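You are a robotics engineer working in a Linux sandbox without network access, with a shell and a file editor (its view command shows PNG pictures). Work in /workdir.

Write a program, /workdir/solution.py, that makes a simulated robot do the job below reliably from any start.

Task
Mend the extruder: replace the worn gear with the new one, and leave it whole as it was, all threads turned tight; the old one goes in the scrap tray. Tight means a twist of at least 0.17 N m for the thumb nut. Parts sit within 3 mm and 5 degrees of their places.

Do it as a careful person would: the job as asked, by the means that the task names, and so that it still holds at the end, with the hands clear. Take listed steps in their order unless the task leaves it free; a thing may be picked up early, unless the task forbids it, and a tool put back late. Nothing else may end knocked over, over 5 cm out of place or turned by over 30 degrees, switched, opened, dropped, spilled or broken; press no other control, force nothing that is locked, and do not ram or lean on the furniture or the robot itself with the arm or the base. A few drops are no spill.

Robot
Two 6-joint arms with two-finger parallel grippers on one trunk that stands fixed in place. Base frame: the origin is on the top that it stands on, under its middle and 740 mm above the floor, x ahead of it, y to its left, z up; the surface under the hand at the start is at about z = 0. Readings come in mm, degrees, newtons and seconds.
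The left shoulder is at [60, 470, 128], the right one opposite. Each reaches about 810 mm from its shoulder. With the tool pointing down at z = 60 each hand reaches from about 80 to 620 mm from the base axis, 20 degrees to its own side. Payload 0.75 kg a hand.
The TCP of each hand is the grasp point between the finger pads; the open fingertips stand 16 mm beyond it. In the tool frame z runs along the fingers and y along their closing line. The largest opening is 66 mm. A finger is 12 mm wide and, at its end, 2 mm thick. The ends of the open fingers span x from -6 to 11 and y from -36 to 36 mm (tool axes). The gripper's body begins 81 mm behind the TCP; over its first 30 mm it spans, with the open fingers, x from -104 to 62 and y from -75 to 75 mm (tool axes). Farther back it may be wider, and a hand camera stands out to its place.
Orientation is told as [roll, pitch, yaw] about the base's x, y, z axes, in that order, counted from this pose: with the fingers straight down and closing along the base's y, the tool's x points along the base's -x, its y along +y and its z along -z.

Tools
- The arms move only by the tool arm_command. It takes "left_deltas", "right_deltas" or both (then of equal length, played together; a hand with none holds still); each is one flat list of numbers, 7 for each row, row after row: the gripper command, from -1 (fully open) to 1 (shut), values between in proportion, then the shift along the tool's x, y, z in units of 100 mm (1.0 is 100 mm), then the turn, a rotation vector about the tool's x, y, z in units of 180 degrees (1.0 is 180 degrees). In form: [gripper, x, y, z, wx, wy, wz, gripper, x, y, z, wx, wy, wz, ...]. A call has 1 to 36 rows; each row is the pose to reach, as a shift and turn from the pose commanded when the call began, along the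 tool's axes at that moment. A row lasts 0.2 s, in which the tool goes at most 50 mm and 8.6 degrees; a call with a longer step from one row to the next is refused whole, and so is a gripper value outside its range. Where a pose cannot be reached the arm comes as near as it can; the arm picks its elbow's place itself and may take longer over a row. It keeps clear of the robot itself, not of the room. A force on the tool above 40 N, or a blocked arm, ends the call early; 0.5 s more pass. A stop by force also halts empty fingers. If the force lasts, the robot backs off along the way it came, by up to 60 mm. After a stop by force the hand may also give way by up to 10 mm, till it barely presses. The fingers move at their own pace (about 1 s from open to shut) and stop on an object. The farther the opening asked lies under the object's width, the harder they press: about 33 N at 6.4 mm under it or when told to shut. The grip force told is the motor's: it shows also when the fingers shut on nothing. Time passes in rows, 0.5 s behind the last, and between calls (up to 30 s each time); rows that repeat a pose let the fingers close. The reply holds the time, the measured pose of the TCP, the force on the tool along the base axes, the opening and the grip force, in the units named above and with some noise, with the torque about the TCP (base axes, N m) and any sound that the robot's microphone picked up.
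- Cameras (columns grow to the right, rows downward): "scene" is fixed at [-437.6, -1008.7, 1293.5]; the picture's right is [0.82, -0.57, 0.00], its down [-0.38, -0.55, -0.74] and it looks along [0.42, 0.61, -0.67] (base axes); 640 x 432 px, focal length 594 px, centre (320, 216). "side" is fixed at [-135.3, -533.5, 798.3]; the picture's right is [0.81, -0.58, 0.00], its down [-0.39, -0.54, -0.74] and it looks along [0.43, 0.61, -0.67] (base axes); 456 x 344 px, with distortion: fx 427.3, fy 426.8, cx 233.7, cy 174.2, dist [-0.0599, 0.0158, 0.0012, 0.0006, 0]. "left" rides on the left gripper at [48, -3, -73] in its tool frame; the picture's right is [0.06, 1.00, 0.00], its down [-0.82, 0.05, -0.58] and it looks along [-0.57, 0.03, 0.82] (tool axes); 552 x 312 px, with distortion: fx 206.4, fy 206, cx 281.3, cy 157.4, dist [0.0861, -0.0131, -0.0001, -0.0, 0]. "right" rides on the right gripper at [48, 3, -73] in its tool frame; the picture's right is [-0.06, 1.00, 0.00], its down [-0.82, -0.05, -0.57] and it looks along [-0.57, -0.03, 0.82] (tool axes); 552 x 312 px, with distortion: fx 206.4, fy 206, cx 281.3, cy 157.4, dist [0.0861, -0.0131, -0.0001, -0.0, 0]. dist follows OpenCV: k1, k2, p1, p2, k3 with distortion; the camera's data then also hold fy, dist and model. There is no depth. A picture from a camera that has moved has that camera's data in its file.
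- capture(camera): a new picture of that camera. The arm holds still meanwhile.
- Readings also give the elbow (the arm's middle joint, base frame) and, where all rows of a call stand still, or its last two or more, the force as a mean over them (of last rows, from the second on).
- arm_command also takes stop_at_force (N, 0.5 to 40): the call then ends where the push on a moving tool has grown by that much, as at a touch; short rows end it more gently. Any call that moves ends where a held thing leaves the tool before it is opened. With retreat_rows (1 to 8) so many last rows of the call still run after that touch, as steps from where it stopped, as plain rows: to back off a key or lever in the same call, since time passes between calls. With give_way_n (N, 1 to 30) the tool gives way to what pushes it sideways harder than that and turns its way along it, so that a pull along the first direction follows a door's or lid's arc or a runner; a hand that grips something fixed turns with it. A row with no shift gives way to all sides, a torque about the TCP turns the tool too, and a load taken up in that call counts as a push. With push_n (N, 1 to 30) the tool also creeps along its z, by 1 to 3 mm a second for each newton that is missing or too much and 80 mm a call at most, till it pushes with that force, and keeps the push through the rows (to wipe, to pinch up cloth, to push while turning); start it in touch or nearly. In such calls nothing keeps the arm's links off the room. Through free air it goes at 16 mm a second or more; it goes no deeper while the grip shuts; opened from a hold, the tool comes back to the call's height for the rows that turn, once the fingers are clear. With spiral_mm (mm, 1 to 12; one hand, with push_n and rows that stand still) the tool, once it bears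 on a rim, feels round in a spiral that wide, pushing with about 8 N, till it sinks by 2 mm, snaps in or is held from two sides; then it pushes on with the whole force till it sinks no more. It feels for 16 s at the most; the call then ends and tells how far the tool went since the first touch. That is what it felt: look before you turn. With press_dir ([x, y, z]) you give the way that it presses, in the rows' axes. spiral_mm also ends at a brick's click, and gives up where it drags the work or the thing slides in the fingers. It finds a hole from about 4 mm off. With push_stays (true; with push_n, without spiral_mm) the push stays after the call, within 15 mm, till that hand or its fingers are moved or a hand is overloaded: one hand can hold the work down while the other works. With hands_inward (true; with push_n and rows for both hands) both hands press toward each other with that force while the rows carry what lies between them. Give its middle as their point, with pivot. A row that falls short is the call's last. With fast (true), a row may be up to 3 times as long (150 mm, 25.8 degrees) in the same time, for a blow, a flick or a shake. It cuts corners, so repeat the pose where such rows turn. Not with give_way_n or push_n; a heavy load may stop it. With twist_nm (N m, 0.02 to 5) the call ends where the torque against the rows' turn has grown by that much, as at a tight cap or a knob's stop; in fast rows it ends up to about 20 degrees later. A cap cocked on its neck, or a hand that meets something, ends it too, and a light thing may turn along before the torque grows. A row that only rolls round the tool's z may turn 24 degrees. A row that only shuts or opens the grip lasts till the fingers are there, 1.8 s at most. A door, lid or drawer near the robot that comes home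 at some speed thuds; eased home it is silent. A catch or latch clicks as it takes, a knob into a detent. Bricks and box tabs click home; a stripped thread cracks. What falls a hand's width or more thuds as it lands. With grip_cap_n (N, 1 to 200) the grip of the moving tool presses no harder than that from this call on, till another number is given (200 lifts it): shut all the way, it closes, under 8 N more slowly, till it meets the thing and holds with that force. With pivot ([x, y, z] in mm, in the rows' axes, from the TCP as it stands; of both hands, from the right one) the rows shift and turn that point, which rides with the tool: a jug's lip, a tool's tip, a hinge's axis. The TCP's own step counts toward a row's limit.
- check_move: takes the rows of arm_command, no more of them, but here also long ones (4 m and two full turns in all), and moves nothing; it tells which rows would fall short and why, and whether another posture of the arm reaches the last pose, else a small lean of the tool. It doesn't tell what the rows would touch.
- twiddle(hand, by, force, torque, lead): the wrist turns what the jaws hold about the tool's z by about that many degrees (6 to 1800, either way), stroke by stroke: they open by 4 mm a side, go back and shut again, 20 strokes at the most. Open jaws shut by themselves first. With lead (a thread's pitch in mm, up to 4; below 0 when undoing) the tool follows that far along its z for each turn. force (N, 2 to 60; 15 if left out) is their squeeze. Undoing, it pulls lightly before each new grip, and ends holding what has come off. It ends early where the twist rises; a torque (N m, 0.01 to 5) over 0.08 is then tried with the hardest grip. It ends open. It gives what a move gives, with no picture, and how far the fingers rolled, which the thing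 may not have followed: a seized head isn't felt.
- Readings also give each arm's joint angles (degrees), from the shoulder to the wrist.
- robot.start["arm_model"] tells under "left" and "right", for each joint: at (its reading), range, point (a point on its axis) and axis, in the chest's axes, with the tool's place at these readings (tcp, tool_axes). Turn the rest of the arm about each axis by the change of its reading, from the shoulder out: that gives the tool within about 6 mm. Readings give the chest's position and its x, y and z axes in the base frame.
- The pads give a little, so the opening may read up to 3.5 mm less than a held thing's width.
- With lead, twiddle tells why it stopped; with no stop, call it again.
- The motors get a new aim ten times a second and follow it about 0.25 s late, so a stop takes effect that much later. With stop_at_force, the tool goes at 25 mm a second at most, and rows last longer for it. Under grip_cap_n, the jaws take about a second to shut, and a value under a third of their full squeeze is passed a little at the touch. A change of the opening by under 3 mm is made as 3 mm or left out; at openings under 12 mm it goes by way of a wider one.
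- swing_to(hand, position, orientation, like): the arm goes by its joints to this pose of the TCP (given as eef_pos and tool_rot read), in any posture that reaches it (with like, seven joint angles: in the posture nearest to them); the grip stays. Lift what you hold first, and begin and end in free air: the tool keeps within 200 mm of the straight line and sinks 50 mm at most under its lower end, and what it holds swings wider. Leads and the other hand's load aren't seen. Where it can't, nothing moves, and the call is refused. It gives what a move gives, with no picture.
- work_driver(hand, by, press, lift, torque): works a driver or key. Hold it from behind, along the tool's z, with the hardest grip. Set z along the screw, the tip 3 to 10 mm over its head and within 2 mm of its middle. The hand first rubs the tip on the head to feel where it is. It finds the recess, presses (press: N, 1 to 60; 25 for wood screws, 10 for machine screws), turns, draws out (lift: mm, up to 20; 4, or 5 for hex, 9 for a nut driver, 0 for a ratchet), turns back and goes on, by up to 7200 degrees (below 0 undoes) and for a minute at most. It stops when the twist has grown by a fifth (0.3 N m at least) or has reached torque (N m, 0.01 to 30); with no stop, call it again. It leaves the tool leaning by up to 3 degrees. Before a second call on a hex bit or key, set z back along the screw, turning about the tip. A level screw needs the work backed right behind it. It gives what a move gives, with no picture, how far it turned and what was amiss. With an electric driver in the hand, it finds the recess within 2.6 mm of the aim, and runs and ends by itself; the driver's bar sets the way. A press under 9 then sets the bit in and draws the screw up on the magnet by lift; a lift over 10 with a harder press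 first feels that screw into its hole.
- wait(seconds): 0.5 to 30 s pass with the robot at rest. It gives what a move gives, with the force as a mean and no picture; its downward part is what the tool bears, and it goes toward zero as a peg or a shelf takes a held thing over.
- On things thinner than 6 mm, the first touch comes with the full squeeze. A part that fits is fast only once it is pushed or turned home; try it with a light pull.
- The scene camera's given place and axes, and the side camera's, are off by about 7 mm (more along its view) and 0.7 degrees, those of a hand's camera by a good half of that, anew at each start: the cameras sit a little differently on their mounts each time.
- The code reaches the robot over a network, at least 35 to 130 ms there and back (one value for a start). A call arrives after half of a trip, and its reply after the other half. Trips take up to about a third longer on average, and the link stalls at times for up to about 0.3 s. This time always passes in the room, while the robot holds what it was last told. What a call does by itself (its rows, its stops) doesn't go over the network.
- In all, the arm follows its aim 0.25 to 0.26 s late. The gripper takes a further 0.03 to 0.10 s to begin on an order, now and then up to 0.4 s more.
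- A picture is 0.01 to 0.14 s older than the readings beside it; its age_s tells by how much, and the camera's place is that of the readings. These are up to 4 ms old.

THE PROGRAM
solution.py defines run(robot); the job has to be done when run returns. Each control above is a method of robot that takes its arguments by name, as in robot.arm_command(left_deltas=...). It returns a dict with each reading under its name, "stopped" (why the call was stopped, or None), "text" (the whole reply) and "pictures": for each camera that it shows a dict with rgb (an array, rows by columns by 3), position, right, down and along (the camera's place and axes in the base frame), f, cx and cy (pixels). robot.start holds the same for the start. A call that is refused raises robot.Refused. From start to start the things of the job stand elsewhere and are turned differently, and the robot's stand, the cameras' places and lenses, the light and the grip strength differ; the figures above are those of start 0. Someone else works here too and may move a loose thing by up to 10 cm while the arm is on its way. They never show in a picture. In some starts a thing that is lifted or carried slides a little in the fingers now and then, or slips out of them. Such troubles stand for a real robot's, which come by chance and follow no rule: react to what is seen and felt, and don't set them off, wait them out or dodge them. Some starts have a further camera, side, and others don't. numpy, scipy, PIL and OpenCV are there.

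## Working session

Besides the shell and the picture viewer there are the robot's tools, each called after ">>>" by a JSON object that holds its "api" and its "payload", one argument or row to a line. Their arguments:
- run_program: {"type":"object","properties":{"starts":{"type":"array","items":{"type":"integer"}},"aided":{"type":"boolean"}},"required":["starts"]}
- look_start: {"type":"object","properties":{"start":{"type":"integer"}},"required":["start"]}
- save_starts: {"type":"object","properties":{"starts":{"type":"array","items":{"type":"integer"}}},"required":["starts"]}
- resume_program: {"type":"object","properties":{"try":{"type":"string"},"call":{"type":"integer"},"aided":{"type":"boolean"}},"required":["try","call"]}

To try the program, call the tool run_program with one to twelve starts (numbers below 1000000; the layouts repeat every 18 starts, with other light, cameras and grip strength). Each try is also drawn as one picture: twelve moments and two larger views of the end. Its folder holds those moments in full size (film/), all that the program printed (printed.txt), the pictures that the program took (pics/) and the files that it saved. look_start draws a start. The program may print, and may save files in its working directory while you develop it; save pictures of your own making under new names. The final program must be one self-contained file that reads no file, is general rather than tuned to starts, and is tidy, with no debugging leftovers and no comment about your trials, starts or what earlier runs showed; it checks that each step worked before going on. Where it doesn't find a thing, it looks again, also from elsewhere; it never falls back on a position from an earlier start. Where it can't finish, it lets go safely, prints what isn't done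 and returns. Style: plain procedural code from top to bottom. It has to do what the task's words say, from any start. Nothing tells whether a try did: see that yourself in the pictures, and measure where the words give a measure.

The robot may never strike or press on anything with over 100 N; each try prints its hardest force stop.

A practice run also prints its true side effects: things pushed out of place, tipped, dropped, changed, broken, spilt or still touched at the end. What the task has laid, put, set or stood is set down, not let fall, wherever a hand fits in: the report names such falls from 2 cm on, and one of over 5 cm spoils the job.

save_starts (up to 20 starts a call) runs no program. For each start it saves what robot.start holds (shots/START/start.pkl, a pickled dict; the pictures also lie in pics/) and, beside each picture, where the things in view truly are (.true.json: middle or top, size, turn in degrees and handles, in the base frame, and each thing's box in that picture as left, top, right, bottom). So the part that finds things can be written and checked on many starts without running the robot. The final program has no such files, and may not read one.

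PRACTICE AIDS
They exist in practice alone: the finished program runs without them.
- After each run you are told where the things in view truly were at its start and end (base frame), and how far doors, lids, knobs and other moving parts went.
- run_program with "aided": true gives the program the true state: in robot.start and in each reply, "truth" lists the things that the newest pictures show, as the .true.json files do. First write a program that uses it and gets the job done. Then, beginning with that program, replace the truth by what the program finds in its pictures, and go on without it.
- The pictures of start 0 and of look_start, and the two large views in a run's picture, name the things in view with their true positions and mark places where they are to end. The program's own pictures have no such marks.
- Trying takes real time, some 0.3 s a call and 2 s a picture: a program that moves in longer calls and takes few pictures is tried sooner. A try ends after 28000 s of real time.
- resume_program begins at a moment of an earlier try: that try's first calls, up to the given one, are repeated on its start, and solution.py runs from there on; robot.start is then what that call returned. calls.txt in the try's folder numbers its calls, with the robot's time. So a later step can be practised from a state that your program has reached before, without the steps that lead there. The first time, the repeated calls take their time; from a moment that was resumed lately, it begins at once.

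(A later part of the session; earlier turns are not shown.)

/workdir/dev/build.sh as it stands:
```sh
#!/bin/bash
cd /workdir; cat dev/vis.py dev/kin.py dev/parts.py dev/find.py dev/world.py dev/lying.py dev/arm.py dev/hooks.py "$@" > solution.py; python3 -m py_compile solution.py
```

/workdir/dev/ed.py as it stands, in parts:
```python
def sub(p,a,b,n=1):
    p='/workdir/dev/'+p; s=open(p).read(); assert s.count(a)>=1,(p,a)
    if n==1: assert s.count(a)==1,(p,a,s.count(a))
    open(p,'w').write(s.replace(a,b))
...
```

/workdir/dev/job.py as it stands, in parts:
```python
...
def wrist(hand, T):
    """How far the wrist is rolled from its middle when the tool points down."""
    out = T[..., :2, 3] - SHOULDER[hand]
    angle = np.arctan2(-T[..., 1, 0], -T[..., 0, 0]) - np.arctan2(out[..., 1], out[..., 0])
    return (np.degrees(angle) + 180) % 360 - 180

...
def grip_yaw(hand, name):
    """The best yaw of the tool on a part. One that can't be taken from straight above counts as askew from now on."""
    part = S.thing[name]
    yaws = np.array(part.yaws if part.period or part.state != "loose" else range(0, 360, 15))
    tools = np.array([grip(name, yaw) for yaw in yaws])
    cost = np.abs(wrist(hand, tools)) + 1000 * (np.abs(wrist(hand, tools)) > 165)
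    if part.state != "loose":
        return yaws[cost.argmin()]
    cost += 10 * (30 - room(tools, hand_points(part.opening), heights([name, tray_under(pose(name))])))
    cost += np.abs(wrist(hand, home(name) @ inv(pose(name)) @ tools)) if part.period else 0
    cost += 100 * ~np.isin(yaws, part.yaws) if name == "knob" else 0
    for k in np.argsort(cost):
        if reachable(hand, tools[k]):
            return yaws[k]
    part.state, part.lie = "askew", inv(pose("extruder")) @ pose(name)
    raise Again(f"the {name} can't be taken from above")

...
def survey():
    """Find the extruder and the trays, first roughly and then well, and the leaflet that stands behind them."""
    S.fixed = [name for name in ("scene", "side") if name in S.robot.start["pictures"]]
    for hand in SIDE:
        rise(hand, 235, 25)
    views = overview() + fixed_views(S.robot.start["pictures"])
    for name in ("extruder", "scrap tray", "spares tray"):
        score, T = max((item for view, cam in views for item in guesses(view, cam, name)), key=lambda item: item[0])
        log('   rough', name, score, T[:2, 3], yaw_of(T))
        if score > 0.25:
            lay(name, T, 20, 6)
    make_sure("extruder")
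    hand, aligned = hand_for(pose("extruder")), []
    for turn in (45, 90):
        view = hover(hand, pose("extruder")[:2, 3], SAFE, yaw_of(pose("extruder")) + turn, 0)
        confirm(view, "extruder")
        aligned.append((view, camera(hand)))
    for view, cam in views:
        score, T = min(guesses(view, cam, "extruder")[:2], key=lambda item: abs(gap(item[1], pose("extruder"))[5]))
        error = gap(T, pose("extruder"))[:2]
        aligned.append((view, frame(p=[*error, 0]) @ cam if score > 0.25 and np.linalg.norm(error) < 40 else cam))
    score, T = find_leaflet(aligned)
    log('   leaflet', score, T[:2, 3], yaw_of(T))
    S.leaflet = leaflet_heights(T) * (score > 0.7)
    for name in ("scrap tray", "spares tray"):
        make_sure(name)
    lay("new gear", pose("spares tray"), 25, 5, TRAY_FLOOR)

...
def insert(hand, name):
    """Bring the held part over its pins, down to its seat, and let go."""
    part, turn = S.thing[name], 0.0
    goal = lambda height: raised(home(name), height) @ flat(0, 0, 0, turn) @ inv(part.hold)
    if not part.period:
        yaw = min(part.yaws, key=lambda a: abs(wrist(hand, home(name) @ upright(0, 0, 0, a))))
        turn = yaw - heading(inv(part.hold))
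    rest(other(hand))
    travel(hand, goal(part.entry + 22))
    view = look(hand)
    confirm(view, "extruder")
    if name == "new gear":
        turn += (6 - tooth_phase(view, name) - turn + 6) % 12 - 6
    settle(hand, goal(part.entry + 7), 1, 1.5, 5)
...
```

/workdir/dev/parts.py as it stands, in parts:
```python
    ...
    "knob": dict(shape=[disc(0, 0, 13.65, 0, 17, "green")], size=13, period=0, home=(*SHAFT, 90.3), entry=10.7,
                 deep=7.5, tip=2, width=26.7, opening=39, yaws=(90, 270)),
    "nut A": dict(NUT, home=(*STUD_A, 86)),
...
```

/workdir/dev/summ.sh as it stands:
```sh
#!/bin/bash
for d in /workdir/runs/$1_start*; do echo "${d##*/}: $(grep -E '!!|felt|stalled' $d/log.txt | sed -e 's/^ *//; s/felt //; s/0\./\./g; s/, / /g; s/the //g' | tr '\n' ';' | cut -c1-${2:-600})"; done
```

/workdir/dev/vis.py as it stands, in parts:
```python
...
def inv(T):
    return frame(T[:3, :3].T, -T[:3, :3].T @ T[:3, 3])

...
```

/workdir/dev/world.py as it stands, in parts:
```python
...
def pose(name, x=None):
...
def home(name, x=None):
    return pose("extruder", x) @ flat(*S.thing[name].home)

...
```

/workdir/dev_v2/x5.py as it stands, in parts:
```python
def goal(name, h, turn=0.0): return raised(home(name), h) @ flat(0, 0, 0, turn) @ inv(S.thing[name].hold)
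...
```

View /workdir/pics/m.png

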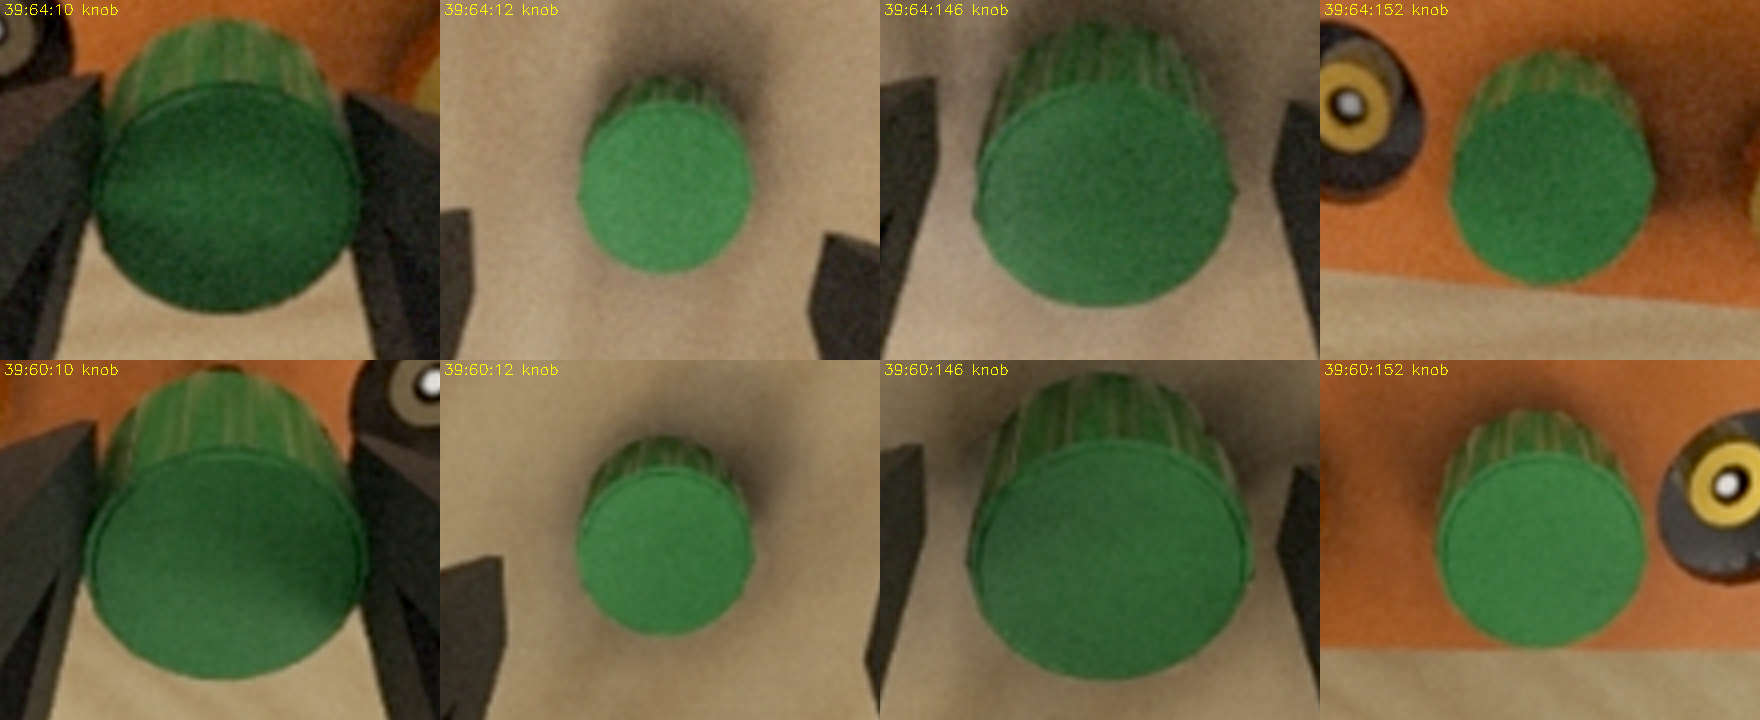

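```bash
cd /workdir/dev; for d in ../runs/0{21,22,29,37,39}_*; do [ -f $d/pics/000_side.png ] || echo "no side: $d"; done; python3 - <<'EOF'
from ed import *
sub('parts.py','deep=7.5, tip=2, width=26.7, opening=39, yaws=(90, 270)),','deep=7.5, tip=2, width=26.4, opening=39, yaws=(105, 285)),')
sub('job.py','''    cost += np.abs(wrist(hand, home(name) @ inv(pose(name)) @ tools)) if part.period else 0
    cost += 100 * ~np.isin(yaws, part.yaws) if name == "knob" else 0
''','''    if part.period or name == "knob":
        cost += np.abs(wrist(hand, home(name) @ inv(pose(name)) @ tools)) + 100 * ~np.isin(yaws, part.yaws)
''')
sub('job.py','''    if not part.period:
        yaw = min(part.yaws''','''    if not part.period and (name != "knob" or abs(wrist(hand, goal(0))) > 130):
        yaw = min(part.yaws''')
EOF
grep -n "knob" job.py lying.py world.py; cat lying.py
```

```text
job.py:122:    if part.period or name == "knob":
job.py:245:            if score > 0.15 or name in ("knob", "nut A", "nut B"):
job.py:610:    if not part.period and (name != "knob" or abs(wrist(hand, goal(0))) > 130):
job.py:631:    for newtons in (20, 25) if name == "knob" else (2,) if "nut" in name else (4, 8):
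job.py:725:    plan += [(f"take the {name} off", take_off, name) for name in ("knob", "nut A", "nut B", "cover", "lever")]
job.py:727:    plan += [(f"fit the {name}", put_on, name) for name in ("new gear", "lever", "cover", "nut A", "nut B", "knob")]
# ---------------------------------------------------------------- seeing how a fallen part lies

def rims(s):
    """Points round the bottom and the top of a slab."""
    place, normal = rim_pattern(s, np.clip(s["r"] / 2, 1.5, 4) if s["r"] > 1 else 4)
    xy = s["c"] + place * s["h"] + s["r"] * normal
    return np.array([np.c_[xy, np.full(len(xy), z)] for z in s["z"]])

def bottom(name, T):
    return min(carry(T, rims(s))[..., 2].min() for s in BODIES[name]["slabs"])

def paint(canvas, uv, value):
    cv2.fillConvexPoly(canvas, cv2.convexHull(np.round(16 * uv.reshape(-1, 2)).astype(np.int32)), value, shift=4)

def evidence(view, name):
    """For each pixel, how it speaks for or against the part; nothing where a known thing may hide or mimic it."""
    pic, tones, light, back = view["pic"], BODIES[name]["tones"], view["log"].mean(2), inv(camera(view["hand"]))
    hidden, alike = np.zeros((2, *light.shape), np.uint8)
    known = [(carry(back, np.dstack([GRID, S.leaflet])[widened(S.leaflet, 30 * ("white" in tones)) > 15]), alike)]
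    for shape, T in in_view(view, "extruder"):
        known += [(carry(T, rims(s)), alike if s["tone"] == tones[0] else hidden)
                  for s in shape if s["tone"] in tones or s["z"][1] > 9.5]
    for Q, canvas in known:
        if (Q[..., 2] > 20).any():
            paint(canvas, np.clip(pixels(pic, plane(Q[Q[..., 2] > 20])), -999, 1999), 1)
    open_view = view["free"] * (1 - cv2.dilate(alike, np.ones((9, 9))))
    lines = np.ones((1, 15)), np.ones((15, 1)), np.eye(11), np.eye(11)[::-1]
    pit = np.min([cv2.morphologyEx(cv2.GaussianBlur(light, (0, 0), 1), cv2.MORPH_BLACKHAT, line.astype(np.uint8))
                  for line in lines], 0)
    main, every = (tone_odds(view["log"], view["free"] > 0, *wanted) for wanted in (tones[:1], tones))
    own = np.where(cv2.dilate(hidden, np.ones((7, 7))), main, every) * np.clip(2 - 4 * pit, 0, 1)
    slope = np.hypot(*[cv2.Sobel(light, cv2.CV_32F, k, 1 - k) for k in (0, 1)]) / 8
    edge = cv2.GaussianBlur(np.minimum(slope / 0.12, 1), (0, 0), 1) * open_view
    if name == "worn gear":
        bore = (pit > 0.35) & (open_view * (1 - cv2.dilate(hidden, np.ones((5, 5)))) > 0)
        own *= np.clip(cv2.GaussianBlur(edge ** 2, (0, 0), 8) / 0.06 - 0.5, 0, 1)
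        own *= np.clip(2 - cv2.distanceTransform(1 - bore.astype(np.uint8), cv2.DIST_L2, 3) / 30, 0, 1)
    votes = (own - (1 - own) * (1 - 0.8 * hidden)) * open_view
    edge = (edge - 0.4 * open_view) * (8 if name == "worn gear" else 1.5)
    return dict(pic=pic, back=back, votes=votes.astype(np.float32), edge=edge)

def likeliest_place(sights, name, tried=()):
    """The point, on the table or on what stands there, at which the pictures show a patch of the part's size."""
    within = np.min([np.linalg.norm(GRID - shoulder, axis=2) for shoulder in SHOULDER.values()], 0) < 610
    top = ((widened(heights([name], False), 30) + 25) * within * (S.leaflet < 20))[::2, ::2]
    P = np.vstack([np.c_[GRID[::2, ::2][top > z], np.full((top > z).sum(), z)] for z in range(8, 110, 6)])
    total = -0.0007 * np.linalg.norm(P - [*pose(name)[:2, 3], 0], axis=1)
    total -= sum(np.linalg.norm(P[:, :2] - place[:2], axis=1) < 25 for place in tried)
    radius = np.ptp(rims(BODIES[name]["slabs"][0])[0], axis=0)[:2].min() / 2
    for sight in sights:
        Q = carry(sight["back"], P)
        u, v = np.round(pixels(sight["pic"], plane(Q)).T).astype(int)
        shown = (Q[:, 2] > 30) & (u >= 0) & (v >= 0) & (u < sight["votes"].shape[1]) & (v < sight["votes"].shape[0])
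        soft = np.array([cv2.GaussianBlur(np.maximum(sight["votes"], 0), (0, 0), 2.0 ** k) for k in range(7)])
        k = np.clip(np.round(np.log2(0.45 * radius * sight["pic"]["f"] / Q[shown, 2])), 0, 4).astype(int)
        total[shown] += (soft[k, v[shown], u[shown]] - 0.8 * soft[k + 2, v[shown], u[shown]]) / len(sights)
    return total.max(), P[total.argmax()]

def agreement(sights, slabs, mouths, T):
    """The votes inside the part's outline, plus some for edges along its rims; and the area of that outline."""
    total = area = 0.0
    for sight in sights:
        A = sight["back"] @ T
        end = int(-A[:3, 2] @ A[:3, 3] > slabs[0][:, 0, 2].mean())
        shown = [P for P in mouths if (P[0, 2] > 0) == end]
        uv = [np.clip(pixels(sight["pic"], plane(carry(A, P))), -99, 699) for P in slabs + shown]
        every = np.vstack([p.reshape(-1, 2) for p in uv])
        corner, size = np.floor(every.min(0)), np.ptp(every, axis=0).astype(int) + 2
        canvas = np.zeros(2 * size[::-1], np.uint8)
        for k, p in enumerate(uv):
            paint(canvas, 2 * (p - corner) + 0.5, 255 * (k < len(slabs)))
        mask = cv2.resize(canvas, size, interpolation=cv2.INTER_AREA) / 255
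        votes = mask * cv2.getRectSubPix(sight["votes"], size, corner + (size - 1) / 2)
        total, area = total + votes.sum(), area + 0.3 * mask.sum() + 0.7 * np.abs(votes).sum()
        facing = [p[end] for p, P in zip(uv, slabs) if (P[end, 0, 2] - slabs[0][end, 0, 2]) * (end - 0.5) >= 0]
        for p in facing + uv[len(slabs):]:
            total += np.linalg.norm(p - np.roll(p, 1, 0), axis=1) @ sample(sight["edge"], p[None])[0]
    return total, area

def climb(sights, name, T, steps, level=False):
    """Move a pose by ever smaller steps, anyhow or only level, while it agrees better: score, share, pose."""
    slabs = [rims(s) for s in BODIES[name]["slabs"]]
    mouths = [rims(disc(x, y, r, z, z, ""))[0] for x, y, r, z in BODIES[name]["mouths"]]
    centre, size = slabs[0].mean((0, 1)), np.ptp(slabs[0], axis=(0, 1))
    moves = np.diag(np.r_[1, 1, 1, 115 / size[1], 115 / size[0], 115 / size.max()])
    moves = np.c_[T[:2, :3], np.zeros((2, 3))] if level else moves
    best, area = agreement(sights, slabs, mouths, T)
    for step in steps:
        before = -np.inf
        while best > before:
            before = best
            for way in np.r_[moves, -moves]:
                U = nudge(T, way * step, centre)
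                score, covered = agreement(sights, slabs, mouths, U)
                if score > best:
                    best, area, T = score, covered, U
    return best, best / (area + 1), T

def how_it_lies(sights, name, place):
    """How well a part fits that lies anyhow near that place, up to about 1, and its pose."""
    centre, round_part = rims(BODIES[name]["slabs"][0]).mean((0, 1)), not S.thing[name].period
    ways = [spin([0, 0, yaw]) @ spin([0, tilt, 0]) for tilt in range(0, 181, 45 if round_part else 90)
            for yaw in range(0, 360, 45) if tilt % 180 or not round_part or not yaw]
    for steps in ((8, 4), (4, 2)):
        fits = sorted((climb(sights, name, frame(R, place - R @ centre), steps) for R in ways), key=lambda fit: -fit[0])
        place = carry(fits[0][2], centre)
    fits = sorted((climb(sights, name, T, (1, 0.5, 0.25)) for _, _, T in fits[:10]), key=lambda fit: -fit[0])
    log('   fits', [(int(a), int(np.degrees(np.arccos(T[2, 2] * .99999)))) for a, b, T in fits])
    return fits[0][1:]
```

```bash
cd /workdir/dev; sed -i 's/+ 100 \* ~np.isin(yaws, part.yaws)/+ 200 * ~np.isin(yaws, part.yaws)/' job.py; ./build.sh dev/job.py; sed -i 's/for name in ("scene", "side") if name/for name in ("scene",) if name/' ../solution.py; grep -n '"scene",' ../solution.py
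```

```text
1308:    S.fixed = [name for name in ("scene",) if name in S.robot.start["pictures"]]
```

>>> {"api": "run_program", "payload": {
  "starts": [65,66,67,68,69,70,71,72,73,74,75,76]
}}

```text
start 65: the program ran to its end; ended at 1181 s after 875 calls; force stops 0; side effects: none; picture: runs/040_start65/film.png
truly, at the start (base frame, mm): extruder middle [241.0, 30.0, 50.0], turned -70.0 degrees; new gear middle [266.0, 314.0, 15.0], turned -71.0 degrees; idler lever middle [242.0, -5.0, 73.0], turned -70.0 degrees; extruder cover middle [238.0, 41.0, 83.0], turned -70.0 degrees; thumb nut middle [219.0, 92.0, 93.0], turned -70.0 degrees; thumb nut middle [271.0, -4.0, 92.0], turned -70.0 degrees; feed knob middle [233.0, 54.0, 99.0], turned -70.0 degrees; worn gear middle [244.0, 24.0, 68.0], turned -70.0 degrees; extruder tray top [289.0, -240.0, 4.0], turned -67.0 degrees; scrap tray middle [289.0, -240.0, 8.0], turned -67.0 degrees; extruder leaflet middle [605.0, 28.0, 133.0], turned -87.0 degrees; extruder spares tray middle [266.0, 314.0, 8.0], turned -71.0 degrees
truly, at the end (base frame, mm): extruder middle [244.0, 31.0, 50.0], turned -68.0 degrees; new gear middle [247.0, 24.0, 68.0], turned -104.0 degrees; idler lever middle [245.0, -4.0, 73.0], turned -69.0 degrees; extruder cover middle [240.0, 40.0, 83.0], turned -68.0 degrees; thumb nut middle [220.0, 92.0, 92.0], turned 5.0 degrees; thumb nut middle [274.0, -2.0, 92.0], turned -161.0 degrees; feed knob middle [235.0, 54.0, 99.0], turned -68.0 degrees; worn gear middle [287.0, -240.0, 15.0], turned 179.0 degrees; extruder tray top [289.0, -240.0, 4.0], turned -67.0 degrees; extruder spares tray middle [266.0, 314.0, 8.0], turned -71.0 degrees; scrap tray middle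 [289.0, -240.0, 8.0], turned -67.0 degrees

start 66: the program ran to its end; ended at 1354 s after 959 calls; force stops 0; side effects: none; picture: runs/040_start66/film.png
truly, at the start (base frame, mm): extruder middle [332.0, 81.0, 50.0], turned -141.0 degrees; new gear middle [428.0, 339.0, 15.0], turned -90.0 degrees; idler lever middle [299.0, 70.0, 73.0], turned -141.0 degrees; extruder cover middle [341.0, 88.0, 83.0], turned -141.0 degrees; thumb nut middle [384.0, 122.0, 93.0], turned -141.0 degrees; thumb nut middle [309.0, 42.0, 92.0], turned -141.0 degrees; feed knob middle [352.0, 97.0, 99.0], turned -141.0 degrees; worn gear middle [327.0, 77.0, 68.0], turned -141.0 degrees; extruder tray top [283.0, -268.0, 4.0], turned -57.0 degrees; extruder leaflet middle [566.0, -17.0, 133.0], turned -95.0 degrees; scrap tray middle [283.0, -268.0, 8.0], turned -57.0 degrees; extruder spares tray middle [428.0, 339.0, 8.0], turned -90.0 degrees
truly, at the end (base frame, mm): extruder middle [329.0, 83.0, 50.0], turned -142.0 degrees; new gear middle [324.0, 79.0, 68.0], turned 147.0 degrees; idler lever middle [296.0, 72.0, 73.0], turned -142.0 degrees; extruder cover middle [339.0, 90.0, 83.0], turned -142.0 degrees; thumb nut middle [381.0, 124.0, 92.0], turned 173.0 degrees; thumb nut middle [305.0, 45.0, 92.0], turned -62.0 degrees; feed knob middle [349.0, 99.0, 99.0], turned -142.0 degrees; worn gear middle [282.0, -269.0, 15.0], turned -135.0 degrees; extruder tray top [283.0, -268.0, 4.0], turned -57.0 degrees; scrap tray middle [283.0, -268.0, 8.0], turned -57.0 degrees; extruder spares tray middle [428.0, 339.0, 8.0], turned -90.0 degrees

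start 67: the program ran to its end; ended at 1192 s after 834 calls; force stops 0; side effects: none; picture: runs/040_start67/film.png
truly, at the start (base frame, mm): extruder middle [322.0, 142.0, 50.0], turned -122.0 degrees; new gear middle [309.0, 405.0, 15.0], turned -112.0 degrees; idler lever middle [294.0, 120.0, 73.0], turned -122.0 degrees; extruder cover middle [328.0, 151.0, 83.0], turned -122.0 degrees; thumb nut middle [358.0, 198.0, 93.0], turned -122.0 degrees; thumb nut middle [313.0, 98.0, 92.0], turned -122.0 degrees; feed knob middle [336.0, 163.0, 99.0], turned -122.0 degrees; worn gear middle [319.0, 136.0, 68.0], turned -122.0 degrees; extruder tray top [221.0, -150.0, 4.0], turned -91.0 degrees; scrap tray middle [221.0, -150.0, 8.0], turned -91.0 degrees; extruder spares tray middle [309.0, 405.0, 8.0], turned -112.0 degrees; extruder leaflet middle [545.0, 170.0, 133.0], turned -87.0 degrees
truly, at the end (base frame, mm): extruder middle [322.0, 142.0, 50.0], turned -123.0 degrees; new gear middle [318.0, 136.0, 68.0], turned 141.0 degrees; idler lever middle [294.0, 120.0, 73.0], turned -123.0 degrees; extruder cover middle [328.0, 151.0, 83.0], turned -123.0 degrees; thumb nut middle [358.0, 198.0, 92.0], turned -124.0 degrees; thumb nut middle [312.0, 98.0, 92.0], turned -2.0 degrees; feed knob middle [335.0, 163.0, 99.0], turned -123.0 degrees; worn gear middle [220.0, -149.0, 15.0], turned -163.0 degrees; extruder tray top [221.0, -150.0, 4.0], turned -91.0 degrees; extruder spares tray middle [309.0, 405.0, 8.0], turned -112.0 degrees; scrap tray middle [221.0, -150.0, 8.0], turned -91.0 degrees; extruder leaflet middle [545.0, 170.0, 133.0], turned -87.0 degrees

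start 68: the program ran to its end; ended at 1248 s after 876 calls; force stops 0; side effects: none; picture: runs/040_start68/film.png
truly, at the start (base frame, mm): extruder middle [304.0, -51.0, 50.0], turned -78.0 degrees; new gear middle [339.0, 281.0, 15.0], turned -79.0 degrees; idler lever middle [300.0, -86.0, 73.0], turned -78.0 degrees; extruder cover middle [302.0, -40.0, 83.0], turned -78.0 degrees; thumb nut middle [290.0, 14.0, 93.0], turned -78.0 degrees; thumb nut middle [329.0, -88.0, 92.0], turned -78.0 degrees; feed knob middle [299.0, -26.0, 99.0], turned -78.0 degrees; worn gear middle [306.0, -57.0, 68.0], turned -78.0 degrees; extruder tray top [429.0, -296.0, 4.0], turned -57.0 degrees; extruder leaflet middle [553.0, 64.0, 133.0], turned -91.0 degrees; extruder spares tray middle [339.0, 281.0, 8.0], turned -79.0 degrees; scrap tray middle [429.0, -296.0, 8.0], turned -57.0 degrees
truly, at the end (base frame, mm): extruder middle [307.0, -47.0, 50.0], turned -78.0 degrees; new gear middle [309.0, -53.0, 68.0], turned -101.0 degrees; idler lever middle [303.0, -81.0, 73.0], turned -78.0 degrees; extruder cover middle [306.0, -35.0, 83.0], turned -78.0 degrees; thumb nut middle [293.0, 18.0, 92.0], turned -38.0 degrees; thumb nut middle [332.0, -85.0, 92.0], turned -53.0 degrees; feed knob middle [302.0, -22.0, 99.0], turned -78.0 degrees; worn gear middle [429.0, -295.0, 15.0], turned 180.0 degrees; extruder tray top [429.0, -296.0, 4.0], turned -57.0 degrees; extruder spares tray middle [339.0, 281.0, 8.0], turned -79.0 degrees; scrap tray middle [429.0, -296.0, 8.0], turned -57.0 degrees; extruder leaflet middle [553.0, 64.0, 133.0], turned -91.0 degrees

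start 69: the program ran to its end; ended at 1523 s after 951 calls; force stops 1, the hardest at 40 N; side effects: none; picture: runs/040_start69/film.png
truly, at the start (base frame, mm): extruder middle [312.0, 22.0, 50.0], turned -85.0 degrees; new gear middle [348.0, 363.0, 15.0], turned -128.0 degrees; idler lever middle [303.0, -12.0, 73.0], turned -85.0 degrees; extruder cover middle [311.0, 33.0, 83.0], turned -85.0 degrees; thumb nut middle [306.0, 88.0, 93.0], turned -85.0 degrees; thumb nut middle [332.0, -19.0, 92.0], turned -85.0 degrees; feed knob middle [310.0, 47.0, 99.0], turned -85.0 degrees; worn gear middle [313.0, 15.0, 68.0], turned -85.0 degrees; extruder tray top [445.0, -274.0, 4.0], turned -103.0 degrees; scrap tray middle [445.0, -274.0, 8.0], turned -103.0 degrees; extruder leaflet middle [588.0, 148.0, 133.0], turned -91.0 degrees; extruder spares tray middle [348.0, 363.0, 8.0], turned -128.0 degrees
truly, at the end (base frame, mm): extruder middle [311.0, 20.0, 50.0], turned -87.0 degrees; new gear middle [312.0, 13.0, 68.0], turned 165.0 degrees; idler lever middle [301.0, -14.0, 73.0], turned -87.0 degrees; extruder cover middle [311.0, 30.0, 83.0], turned -87.0 degrees; thumb nut middle [307.0, 86.0, 92.0], turned -80.0 degrees; thumb nut middle [329.0, -21.0, 92.0], turned -149.0 degrees; feed knob middle [309.0, 45.0, 99.0], turned -86.0 degrees; worn gear middle [444.0, -275.0, 15.0], turned 180.0 degrees; extruder tray top [445.0, -274.0, 4.0], turned -103.0 degrees; extruder spares tray middle [348.0, 363.0, 8.0], turned -128.0 degrees; scrap tray middle [445.0, -274.0, 8.0], turned -103.0 degrees; extruder leaflet middle [588.0, 148.0, 133.0], turned -91.0 degrees

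start 70: the program ran to its end; ended at 1104 s after 809 calls; force stops 0; side effects: none; picture: runs/040_start70/film.png
truly, at the start (base frame, mm): extruder middle [209.0, 209.0, 50.0], turned -85.0 degrees; new gear middle [409.0, 466.0, 15.0], turned -92.0 degrees; idler lever middle [199.0, 175.0, 73.0], turned -85.0 degrees; extruder cover middle [208.0, 220.0, 83.0], turned -85.0 degrees; thumb nut middle [203.0, 275.0, 93.0], turned -85.0 degrees; thumb nut middle [228.0, 168.0, 92.0], turned -85.0 degrees; feed knob middle [207.0, 234.0, 99.0], turned -85.0 degrees; worn gear middle [209.0, 202.0, 68.0], turned -85.0 degrees; extruder tray top [258.0, -94.0, 4.0], turned -68.0 degrees; extruder spares tray middle [409.0, 466.0, 8.0], turned -92.0 degrees; spool stand leaflet middle [525.0, -815.0, 173.0], turned -90.0 degrees; extruder leaflet middle [515.0, 63.0, 133.0], turned -92.0 degrees; scrap tray middle [258.0, -94.0, 8.0], turned -68.0 degrees
truly, at the end (base frame, mm): extruder middle [209.0, 209.0, 50.0], turned -86.0 degrees; new gear middle [209.0, 202.0, 68.0], turned 178.0 degrees; idler lever middle [200.0, 175.0, 73.0], turned -86.0 degrees; extruder cover middle [208.0, 219.0, 83.0], turned -86.0 degrees; thumb nut middle [204.0, 275.0, 92.0], turned -45.0 degrees; thumb nut middle [228.0, 169.0, 92.0], turned 76.0 degrees; feed knob middle [207.0, 234.0, 99.0], turned -86.0 degrees; worn gear middle [256.0, -97.0, 15.0], turned 179.0 degrees; extruder tray top [258.0, -94.0, 4.0], turned -68.0 degrees; extruder spares tray middle [409.0, 466.0, 8.0], turned -92.0 degrees; scrap tray middle [258.0, -94.0, 8.0], turned -68.0 degrees; extruder leaflet middle [515.0, 63.0, 133.0], turned -92.0 degrees

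start 71: the program ran to its end; ended at 1175 s after 856 calls; force stops 0; side effects: none; picture: runs/040_start71/film.png
truly, at the start (base frame, mm): extruder middle [302.0, 88.0, 50.0], turned -155.0 degrees; new gear middle [385.0, 397.0, 15.0], turned -121.0 degrees; idler lever middle [267.0, 85.0, 73.0], turned -155.0 degrees; extruder cover middle [312.0, 93.0, 83.0], turned -155.0 degrees; thumb nut middle [362.0, 116.0, 93.0], turned -155.0 degrees; thumb nut middle [271.0, 56.0, 92.0], turned -155.0 degrees; feed knob middle [325.0, 99.0, 99.0], turned -155.0 degrees; worn gear middle [296.0, 85.0, 68.0], turned -155.0 degrees; extruder tray top [280.0, -179.0, 4.0], turned -116.0 degrees; scrap tray middle [280.0, -179.0, 8.0], turned -116.0 degrees; extruder leaflet middle [552.0, 45.0, 133.0], turned -95.0 degrees; extruder spares tray middle [385.0, 397.0, 8.0], turned -121.0 degrees
truly, at the end (base frame, mm): extruder middle [298.0, 93.0, 50.0], turned -159.0 degrees; new gear middle [291.0, 90.0, 68.0], turned -88.0 degrees; idler lever middle [263.0, 91.0, 73.0], turned -159.0 degrees; extruder cover middle [308.0, 96.0, 83.0], turned -159.0 degrees; thumb nut middle [359.0, 117.0, 92.0], turned 166.0 degrees; thumb nut middle [264.0, 62.0, 92.0], turned -112.0 degrees; feed knob middle [321.0, 102.0, 99.0], turned -158.0 degrees; worn gear middle [280.0, -181.0, 15.0], turned -5.0 degrees; extruder tray top [280.0, -179.0, 4.0], turned -116.0 degrees; extruder spares tray middle [385.0, 397.0, 8.0], turned -121.0 degrees; scrap tray middle [280.0, -179.0, 8.0], turned -116.0 degrees; extruder leaflet middle [552.0, 45.0, 133.0], turned -95.0 degrees

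start 72: the program ran to its end; ended at 1118 s after 826 calls; force stops 0; side effects: none; picture: runs/040_start72/film.png
truly, at the start (base frame, mm): extruder middle [242.0, 126.0, 50.0], turned -50.0 degrees; new gear middle [309.0, 370.0, 15.0], turned -112.0 degrees; idler lever middle [254.0, 93.0, 73.0], turned -50.0 degrees; extruder cover middle [235.0, 135.0, 83.0], turned -50.0 degrees; thumb nut middle [200.0, 177.0, 93.0], turned -50.0 degrees; thumb nut middle [281.0, 104.0, 92.0], turned -50.0 degrees; feed knob middle [226.0, 146.0, 99.0], turned -50.0 degrees; worn gear middle [246.0, 121.0, 68.0], turned -50.0 degrees; extruder tray top [404.0, -216.0, 4.0], turned -99.0 degrees; extruder spares tray middle [309.0, 370.0, 8.0], turned -112.0 degrees; extruder leaflet middle [579.0, 141.0, 133.0], turned -95.0 degrees; scrap tray middle [404.0, -216.0, 8.0], turned -99.0 degrees
truly, at the end (base frame, mm): extruder middle [242.0, 127.0, 50.0], turned -50.0 degrees; new gear middle [247.0, 122.0, 68.0], turned -146.0 degrees; idler lever middle [254.0, 93.0, 73.0], turned -50.0 degrees; extruder cover middle [235.0, 134.0, 83.0], turned -50.0 degrees; thumb nut middle [200.0, 178.0, 92.0], turned -156.0 degrees; thumb nut middle [281.0, 105.0, 92.0], turned -57.0 degrees; feed knob middle [226.0, 146.0, 99.0], turned -50.0 degrees; worn gear middle [404.0, -213.0, 15.0], turned -167.0 degrees; extruder tray top [404.0, -216.0, 4.0], turned -99.0 degrees; extruder spares tray middle [309.0, 370.0, 8.0], turned -112.0 degrees; scrap tray middle [404.0, -216.0, 8.0], turned -99.0 degrees; extruder leaflet middle [579.0, 141.0, 133.0], turned -95.0 degrees

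start 73: the program ran to its end; ended at 1208 s after 861 calls; force stops 0; side effects: none; picture: runs/040_start73/film.png
truly, at the start (base frame, mm): extruder middle [205.0, 118.0, 50.0], turned -139.0 degrees; new gear middle [329.0, 481.0, 15.0], turned -115.0 degrees; idler lever middle [172.0, 105.0, 73.0], turned -139.0 degrees; extruder cover middle [213.0, 126.0, 83.0], turned -139.0 degrees; thumb nut middle [254.0, 162.0, 93.0], turned -139.0 degrees; thumb nut middle [184.0, 79.0, 92.0], turned -139.0 degrees; feed knob middle [223.0, 135.0, 99.0], turned -139.0 degrees; worn gear middle [199.0, 114.0, 68.0], turned -139.0 degrees; extruder tray top [292.0, -132.0, 4.0], turned -75.0 degrees; scrap tray middle [292.0, -132.0, 8.0], turned -75.0 degrees; extruder leaflet middle [531.0, 39.0, 133.0], turned -93.0 degrees; extruder spares tray middle [329.0, 481.0, 8.0], turned -115.0 degrees
truly, at the end (base frame, mm): extruder middle [204.0, 119.0, 50.0], turned -139.0 degrees; new gear middle [199.0, 115.0, 68.0], turned 101.0 degrees; idler lever middle [172.0, 106.0, 73.0], turned -139.0 degrees; extruder cover middle [212.0, 125.0, 83.0], turned -139.0 degrees; thumb nut middle [254.0, 162.0, 92.0], turned -162.0 degrees; thumb nut middle [183.0, 79.0, 92.0], turned -28.0 degrees; feed knob middle [223.0, 135.0, 99.0], turned -139.0 degrees; worn gear middle [291.0, -131.0, 15.0], turned -134.0 degrees; extruder tray top [292.0, -132.0, 4.0], turned -75.0 degrees; extruder spares tray middle [329.0, 481.0, 8.0], turned -115.0 degrees; scrap tray middle [292.0, -132.0, 8.0], turned -75.0 degrees; extruder leaflet middle [531.0, 39.0, 133.0], turned -93.0 degrees

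start 74: the program ran to its end; ended at 1200 s after 863 calls; force stops 0; side effects: none; picture: runs/040_start74/film.png
truly, at the start (base frame, mm): extruder middle [359.0, 84.0, 50.0], turned -85.0 degrees; new gear middle [266.0, 398.0, 15.0], turned -112.0 degrees; idler lever middle [351.0, 50.0, 73.0], turned -85.0 degrees; extruder cover middle [358.0, 95.0, 83.0], turned -85.0 degrees; thumb nut middle [353.0, 150.0, 93.0], turned -85.0 degrees; thumb nut middle [379.0, 44.0, 92.0], turned -85.0 degrees; feed knob middle [357.0, 109.0, 99.0], turned -85.0 degrees; worn gear middle [360.0, 77.0, 68.0], turned -85.0 degrees; extruder tray top [271.0, -186.0, 4.0], turned -55.0 degrees; scrap tray middle [271.0, -186.0, 8.0], turned -55.0 degrees; extruder spares tray middle [266.0, 398.0, 8.0], turned -112.0 degrees; extruder leaflet middle [610.0, 79.0, 133.0], turned -87.0 degrees
truly, at the end (base frame, mm): extruder middle [359.0, 83.0, 50.0], turned -86.0 degrees; new gear middle [360.0, 76.0, 68.0], turned 177.0 degrees; idler lever middle [350.0, 49.0, 73.0], turned -86.0 degrees; extruder cover middle [359.0, 93.0, 83.0], turned -86.0 degrees; thumb nut middle [355.0, 149.0, 92.0], turned -58.0 degrees; thumb nut middle [378.0, 42.0, 92.0], turned 56.0 degrees; feed knob middle [358.0, 108.0, 99.0], turned -86.0 degrees; worn gear middle [271.0, -187.0, 15.0], turned -135.0 degrees; extruder tray top [271.0, -186.0, 4.0], turned -55.0 degrees; extruder spares tray middle [266.0, 398.0, 8.0], turned -112.0 degrees; scrap tray middle [271.0, -186.0, 8.0], turned -55.0 degrees

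start 75: the program ran to its end; ended at 1325 s after 954 calls; force stops 0; side effects: none; picture: runs/040_start75/film.png
truly, at the start (base frame, mm): extruder middle [220.0, 105.0, 50.0], turned -51.0 degrees; new gear middle [390.0, 348.0, 15.0], turned -91.0 degrees; idler lever middle [232.0, 72.0, 73.0], turned -51.0 degrees; extruder cover middle [213.0, 114.0, 83.0], turned -51.0 degrees; thumb nut middle [178.0, 156.0, 93.0], turned -51.0 degrees; thumb nut middle [259.0, 83.0, 92.0], turned -51.0 degrees; feed knob middle [204.0, 125.0, 99.0], turned -51.0 degrees; worn gear middle [225.0, 100.0, 68.0], turned -51.0 degrees; extruder tray top [249.0, -209.0, 4.0], turned -64.0 degrees; extruder leaflet middle [510.0, -35.0, 133.0], turned -91.0 degrees; scrap tray middle [249.0, -209.0, 8.0], turned -64.0 degrees; extruder spares tray middle [390.0, 348.0, 8.0], turned -91.0 degrees
truly, at the end (base frame, mm): extruder middle [220.0, 106.0, 50.0], turned -51.0 degrees; new gear middle [224.0, 101.0, 68.0], turned -123.0 degrees; idler lever middle [232.0, 72.0, 73.0], turned -50.0 degrees; extruder cover middle [213.0, 115.0, 83.0], turned -50.0 degrees; thumb nut middle [178.0, 158.0, 92.0], turned 146.0 degrees; thumb nut middle [259.0, 84.0, 92.0], turned -94.0 degrees; feed knob middle [204.0, 126.0, 99.0], turned -51.0 degrees; worn gear middle [248.0, -209.0, 15.0], turned -74.0 degrees; extruder tray top [249.0, -209.0, 4.0], turned -64.0 degrees; scrap tray middle [249.0, -209.0, 8.0], turned -64.0 degrees; extruder spares tray middle [390.0, 348.0, 8.0], turned -91.0 degrees; extruder leaflet middle [510.0, -35.0, 133.0], turned -91.0 degrees

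start 76: the program ran to its end; ended at 1258 s after 915 calls; force stops 0; side effects: none; picture: runs/040_start76/film.png
truly, at the start (base frame, mm): extruder middle [310.0, 64.0, 50.0], turned -103.0 degrees; new gear middle [292.0, 386.0, 15.0], turned -89.0 degrees; idler lever middle [291.0, 35.0, 73.0], turned -103.0 degrees; extruder cover middle [313.0, 75.0, 83.0], turned -103.0 degrees; thumb nut middle [325.0, 129.0, 93.0], turned -103.0 degrees; thumb nut middle [317.0, 20.0, 92.0], turned -103.0 degrees; feed knob middle [316.0, 89.0, 99.0], turned -103.0 degrees; worn gear middle [309.0, 58.0, 68.0], turned -103.0 degrees; extruder tray top [434.0, -207.0, 4.0], turned -65.0 degrees; scrap tray middle [434.0, -207.0, 8.0], turned -65.0 degrees; extruder leaflet middle [605.0, 193.0, 133.0], turned -91.0 degrees; extruder spares tray middle [292.0, 386.0, 8.0], turned -89.0 degrees
truly, at the end (base frame, mm): extruder middle [308.0, 65.0, 50.0], turned -104.0 degrees; new gear middle [306.0, 58.0, 68.0], turned -175.0 degrees; idler lever middle [289.0, 36.0, 73.0], turned -104.0 degrees; extruder cover middle [312.0, 75.0, 83.0], turned -104.0 degrees; thumb nut middle [324.0, 129.0, 92.0], turned -101.0 degrees; thumb nut middle [313.0, 20.0, 92.0], turned 10.0 degrees; feed knob middle [314.0, 89.0, 99.0], turned -104.0 degrees; worn gear middle [431.0, -213.0, 15.0], turned -135.0 degrees; extruder tray top [434.0, -207.0, 4.0], turned -65.0 degrees; extruder spares tray middle [292.0, 386.0, 8.0], turned -89.0 degrees; scrap tray middle [434.0, -207.0, 8.0], turned -65.0 degrees; extruder leaflet middle [605.0, 193.0, 133.0], turned -91.0 degrees
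```

```bash
cd /workdir/dev; ./summ.sh 040 420 | sed 's/\[[^]]*\];/./g'; f=../runs/040_start69/log.txt; n=$(grep -n -i "force" $f | grep -v stop_at_force | head -1 | cut -d: -f1); echo $n; sed -n "$((n-22)),$((n+8))p" $f | cut -c1-260
```

```text
040_start65: stalled .........stalled .
040_start66: !! nut A slipped out of fingers;.....
040_start67: !! lever is not where it was;...
040_start68: stalled .!! new gear doesn't go down to its seat;...
040_start69: !! right hand was stopped on its way;!! extruder is not where it was;!! extruder is not where it was;!! extruder is not where it was;...
040_start70: ....stalled .
040_start71: ....
040_start72: !! worn gear is not where it was;....
040_start73: ......stalled .
040_start74: ...stalled .
040_start75: !! cover slipped out of fingers;.....
040_start76: .....stalled .
215
275.4 l [-170.9   54.1  126.2] F [ 0.7 -1.1 -6.9] Mz -0.01 q6 16 w 36.1   
278.1 l [-316.1  -32.3  246.1] F [ 0.5 -0.1 -5.5] Mz -0.06 q6 38 w 36.1   
281.8 r [  1.9 -20.6 174.1] F [ -9.1 -17.6  -6.5] Mz 0.02 q6 62 w 66.0   
  v30 extruder NO good 0.34 n 73 sur 2.3 d [-1.1 -6.   4.6 -0.3  0.2  2.3]
  v30 extruder NO good 0.33 n 70 sur 2.1 d [-1.1 -5.9  4.6 -0.2  0.3  2.3]
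  v30 extruder NO good 0.32 n 67 sur 2.0 d [ 1.6 -0.1  4.6 -0.2  0.3 -1.1]
  v30 extruder NO good 0.21 n 41 sur 1.1 d [-5.1 -3.8 -1.7  0.3 -0.  -2.8]
287.3 r [ 16.9  -4.  162.4] F [ 7.7 16.4  1.8] Mz -0.02 q6 -21 w 66.0   
  v31 extruder ok good 0.61 n 172 sur 5.4 d [ 6.  -0.4 11.2 -1.8  2.4 -1.5]
  v31 extruder NO good 0.25 n 75 sur 3.4 d [-6.7 -1.2  8.4 -0.3  0.1 -2.1]
294.5 r [  3.9 -15.5 176. ] F [1.4 0.4 2.4] Mz 0.06 q6 141 w 66.0   
  v32 extruder NO good 0.35 n 60 sur 1.8 d [ 0.3  0.3  4.  -0.1 -0.2 -2.3]
  v32 extruder NO good 0.39 n 60 sur 2.7 d [ 1.4 -0.1  6.8 -0.1 -0.4 -1.3]
304.1 r [ 17.4   7.5 163.8] F [ 0.7  0.9 -3.3] Mz -0.02 q6 -122 w 66.0   
304.9 r [ 17.4   7.2 164.4] F [-0.8 -2.2 -4.8] Mz -0.03 q6 -122 w 66.0   
  v33 extruder ok good 0.56 n 123 sur 3.5 d [ 1.  -2.5  3.4 -2.   2.9 -1. ]
  v33 extruder NO good 0.45 n 95 sur 1.1 d [-3.9  3.4 -0.9  1.  -0.  -0.9]
312.6 r [341.7 -77.5 247.6] F [5.7 4.8 3.1] Mz -0.01 q6 37 w 66.0   
317.3 l [ -1.    1.8 149.2] F [-9.1 16.  -6. ] Mz -0.01 q6 63 w 36.1   
  v34 extruder ok good 0.98 n 155 sur 1.0 d [-0.8 -0.3 -0.4 -0.  -0.1 -3.3]
  v34 extruder NO good 0.37 n 59 sur 0.8 d [ 0.8 -0.9 -0.5  0.  -0.  -3.3]
  v34 extruder ok good 0.98 n 155 sur 1.0 d [-0.8 -0.3 -0.4 -0.  -0.1 -3.3]
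322.8 r [124.6  42.5 161.8] F [6.9 7.  3.4] Mz 0.02 q6 57 w 36.0  stopped in row 13 (right hand): the force on the tool passed its limit at 40 N (the readings are from after the stop) (hand on the other arm); the commanded pose is now the measured one ['right 
!! the right hand was stopped on its way
== again_322 322.8
325.8 r [343.4 -80.8 252.1] F [5.9 3.8 3.1] Mz -0.05 q6 37 w 36.0   ['stops so far: 1, the hardest at 40 N']
328.1 l [-35.7  41.8 156.7] F [ 0.1 -0.2 -6. ] Mz -0.03 q6 69 w 36.1   ['stops so far: 1, the hardest at 40 N']
  v35 extruder ok good 0.96 n 108 sur 0.9 d [ 0.9  0.8 -0.2  0.  -0.   4.3]
  v35 extruder NO good 0.53 n 73 sur 0.9 d [-1.1  0.8 -0.  -0.   0.   4.3]
  v35 extruder ok good 0.96 n 108 sur 0.9 d [ 0.9  0.8 -0.2  0.  -0.   4.3]
333.2 l [-341.6  -10.4  261. ] F [ 7.1 -5.   4.9] Mz 0.0 q6 39 w 36.1   ['stops so far: 1, the hardest at 40 N']
```

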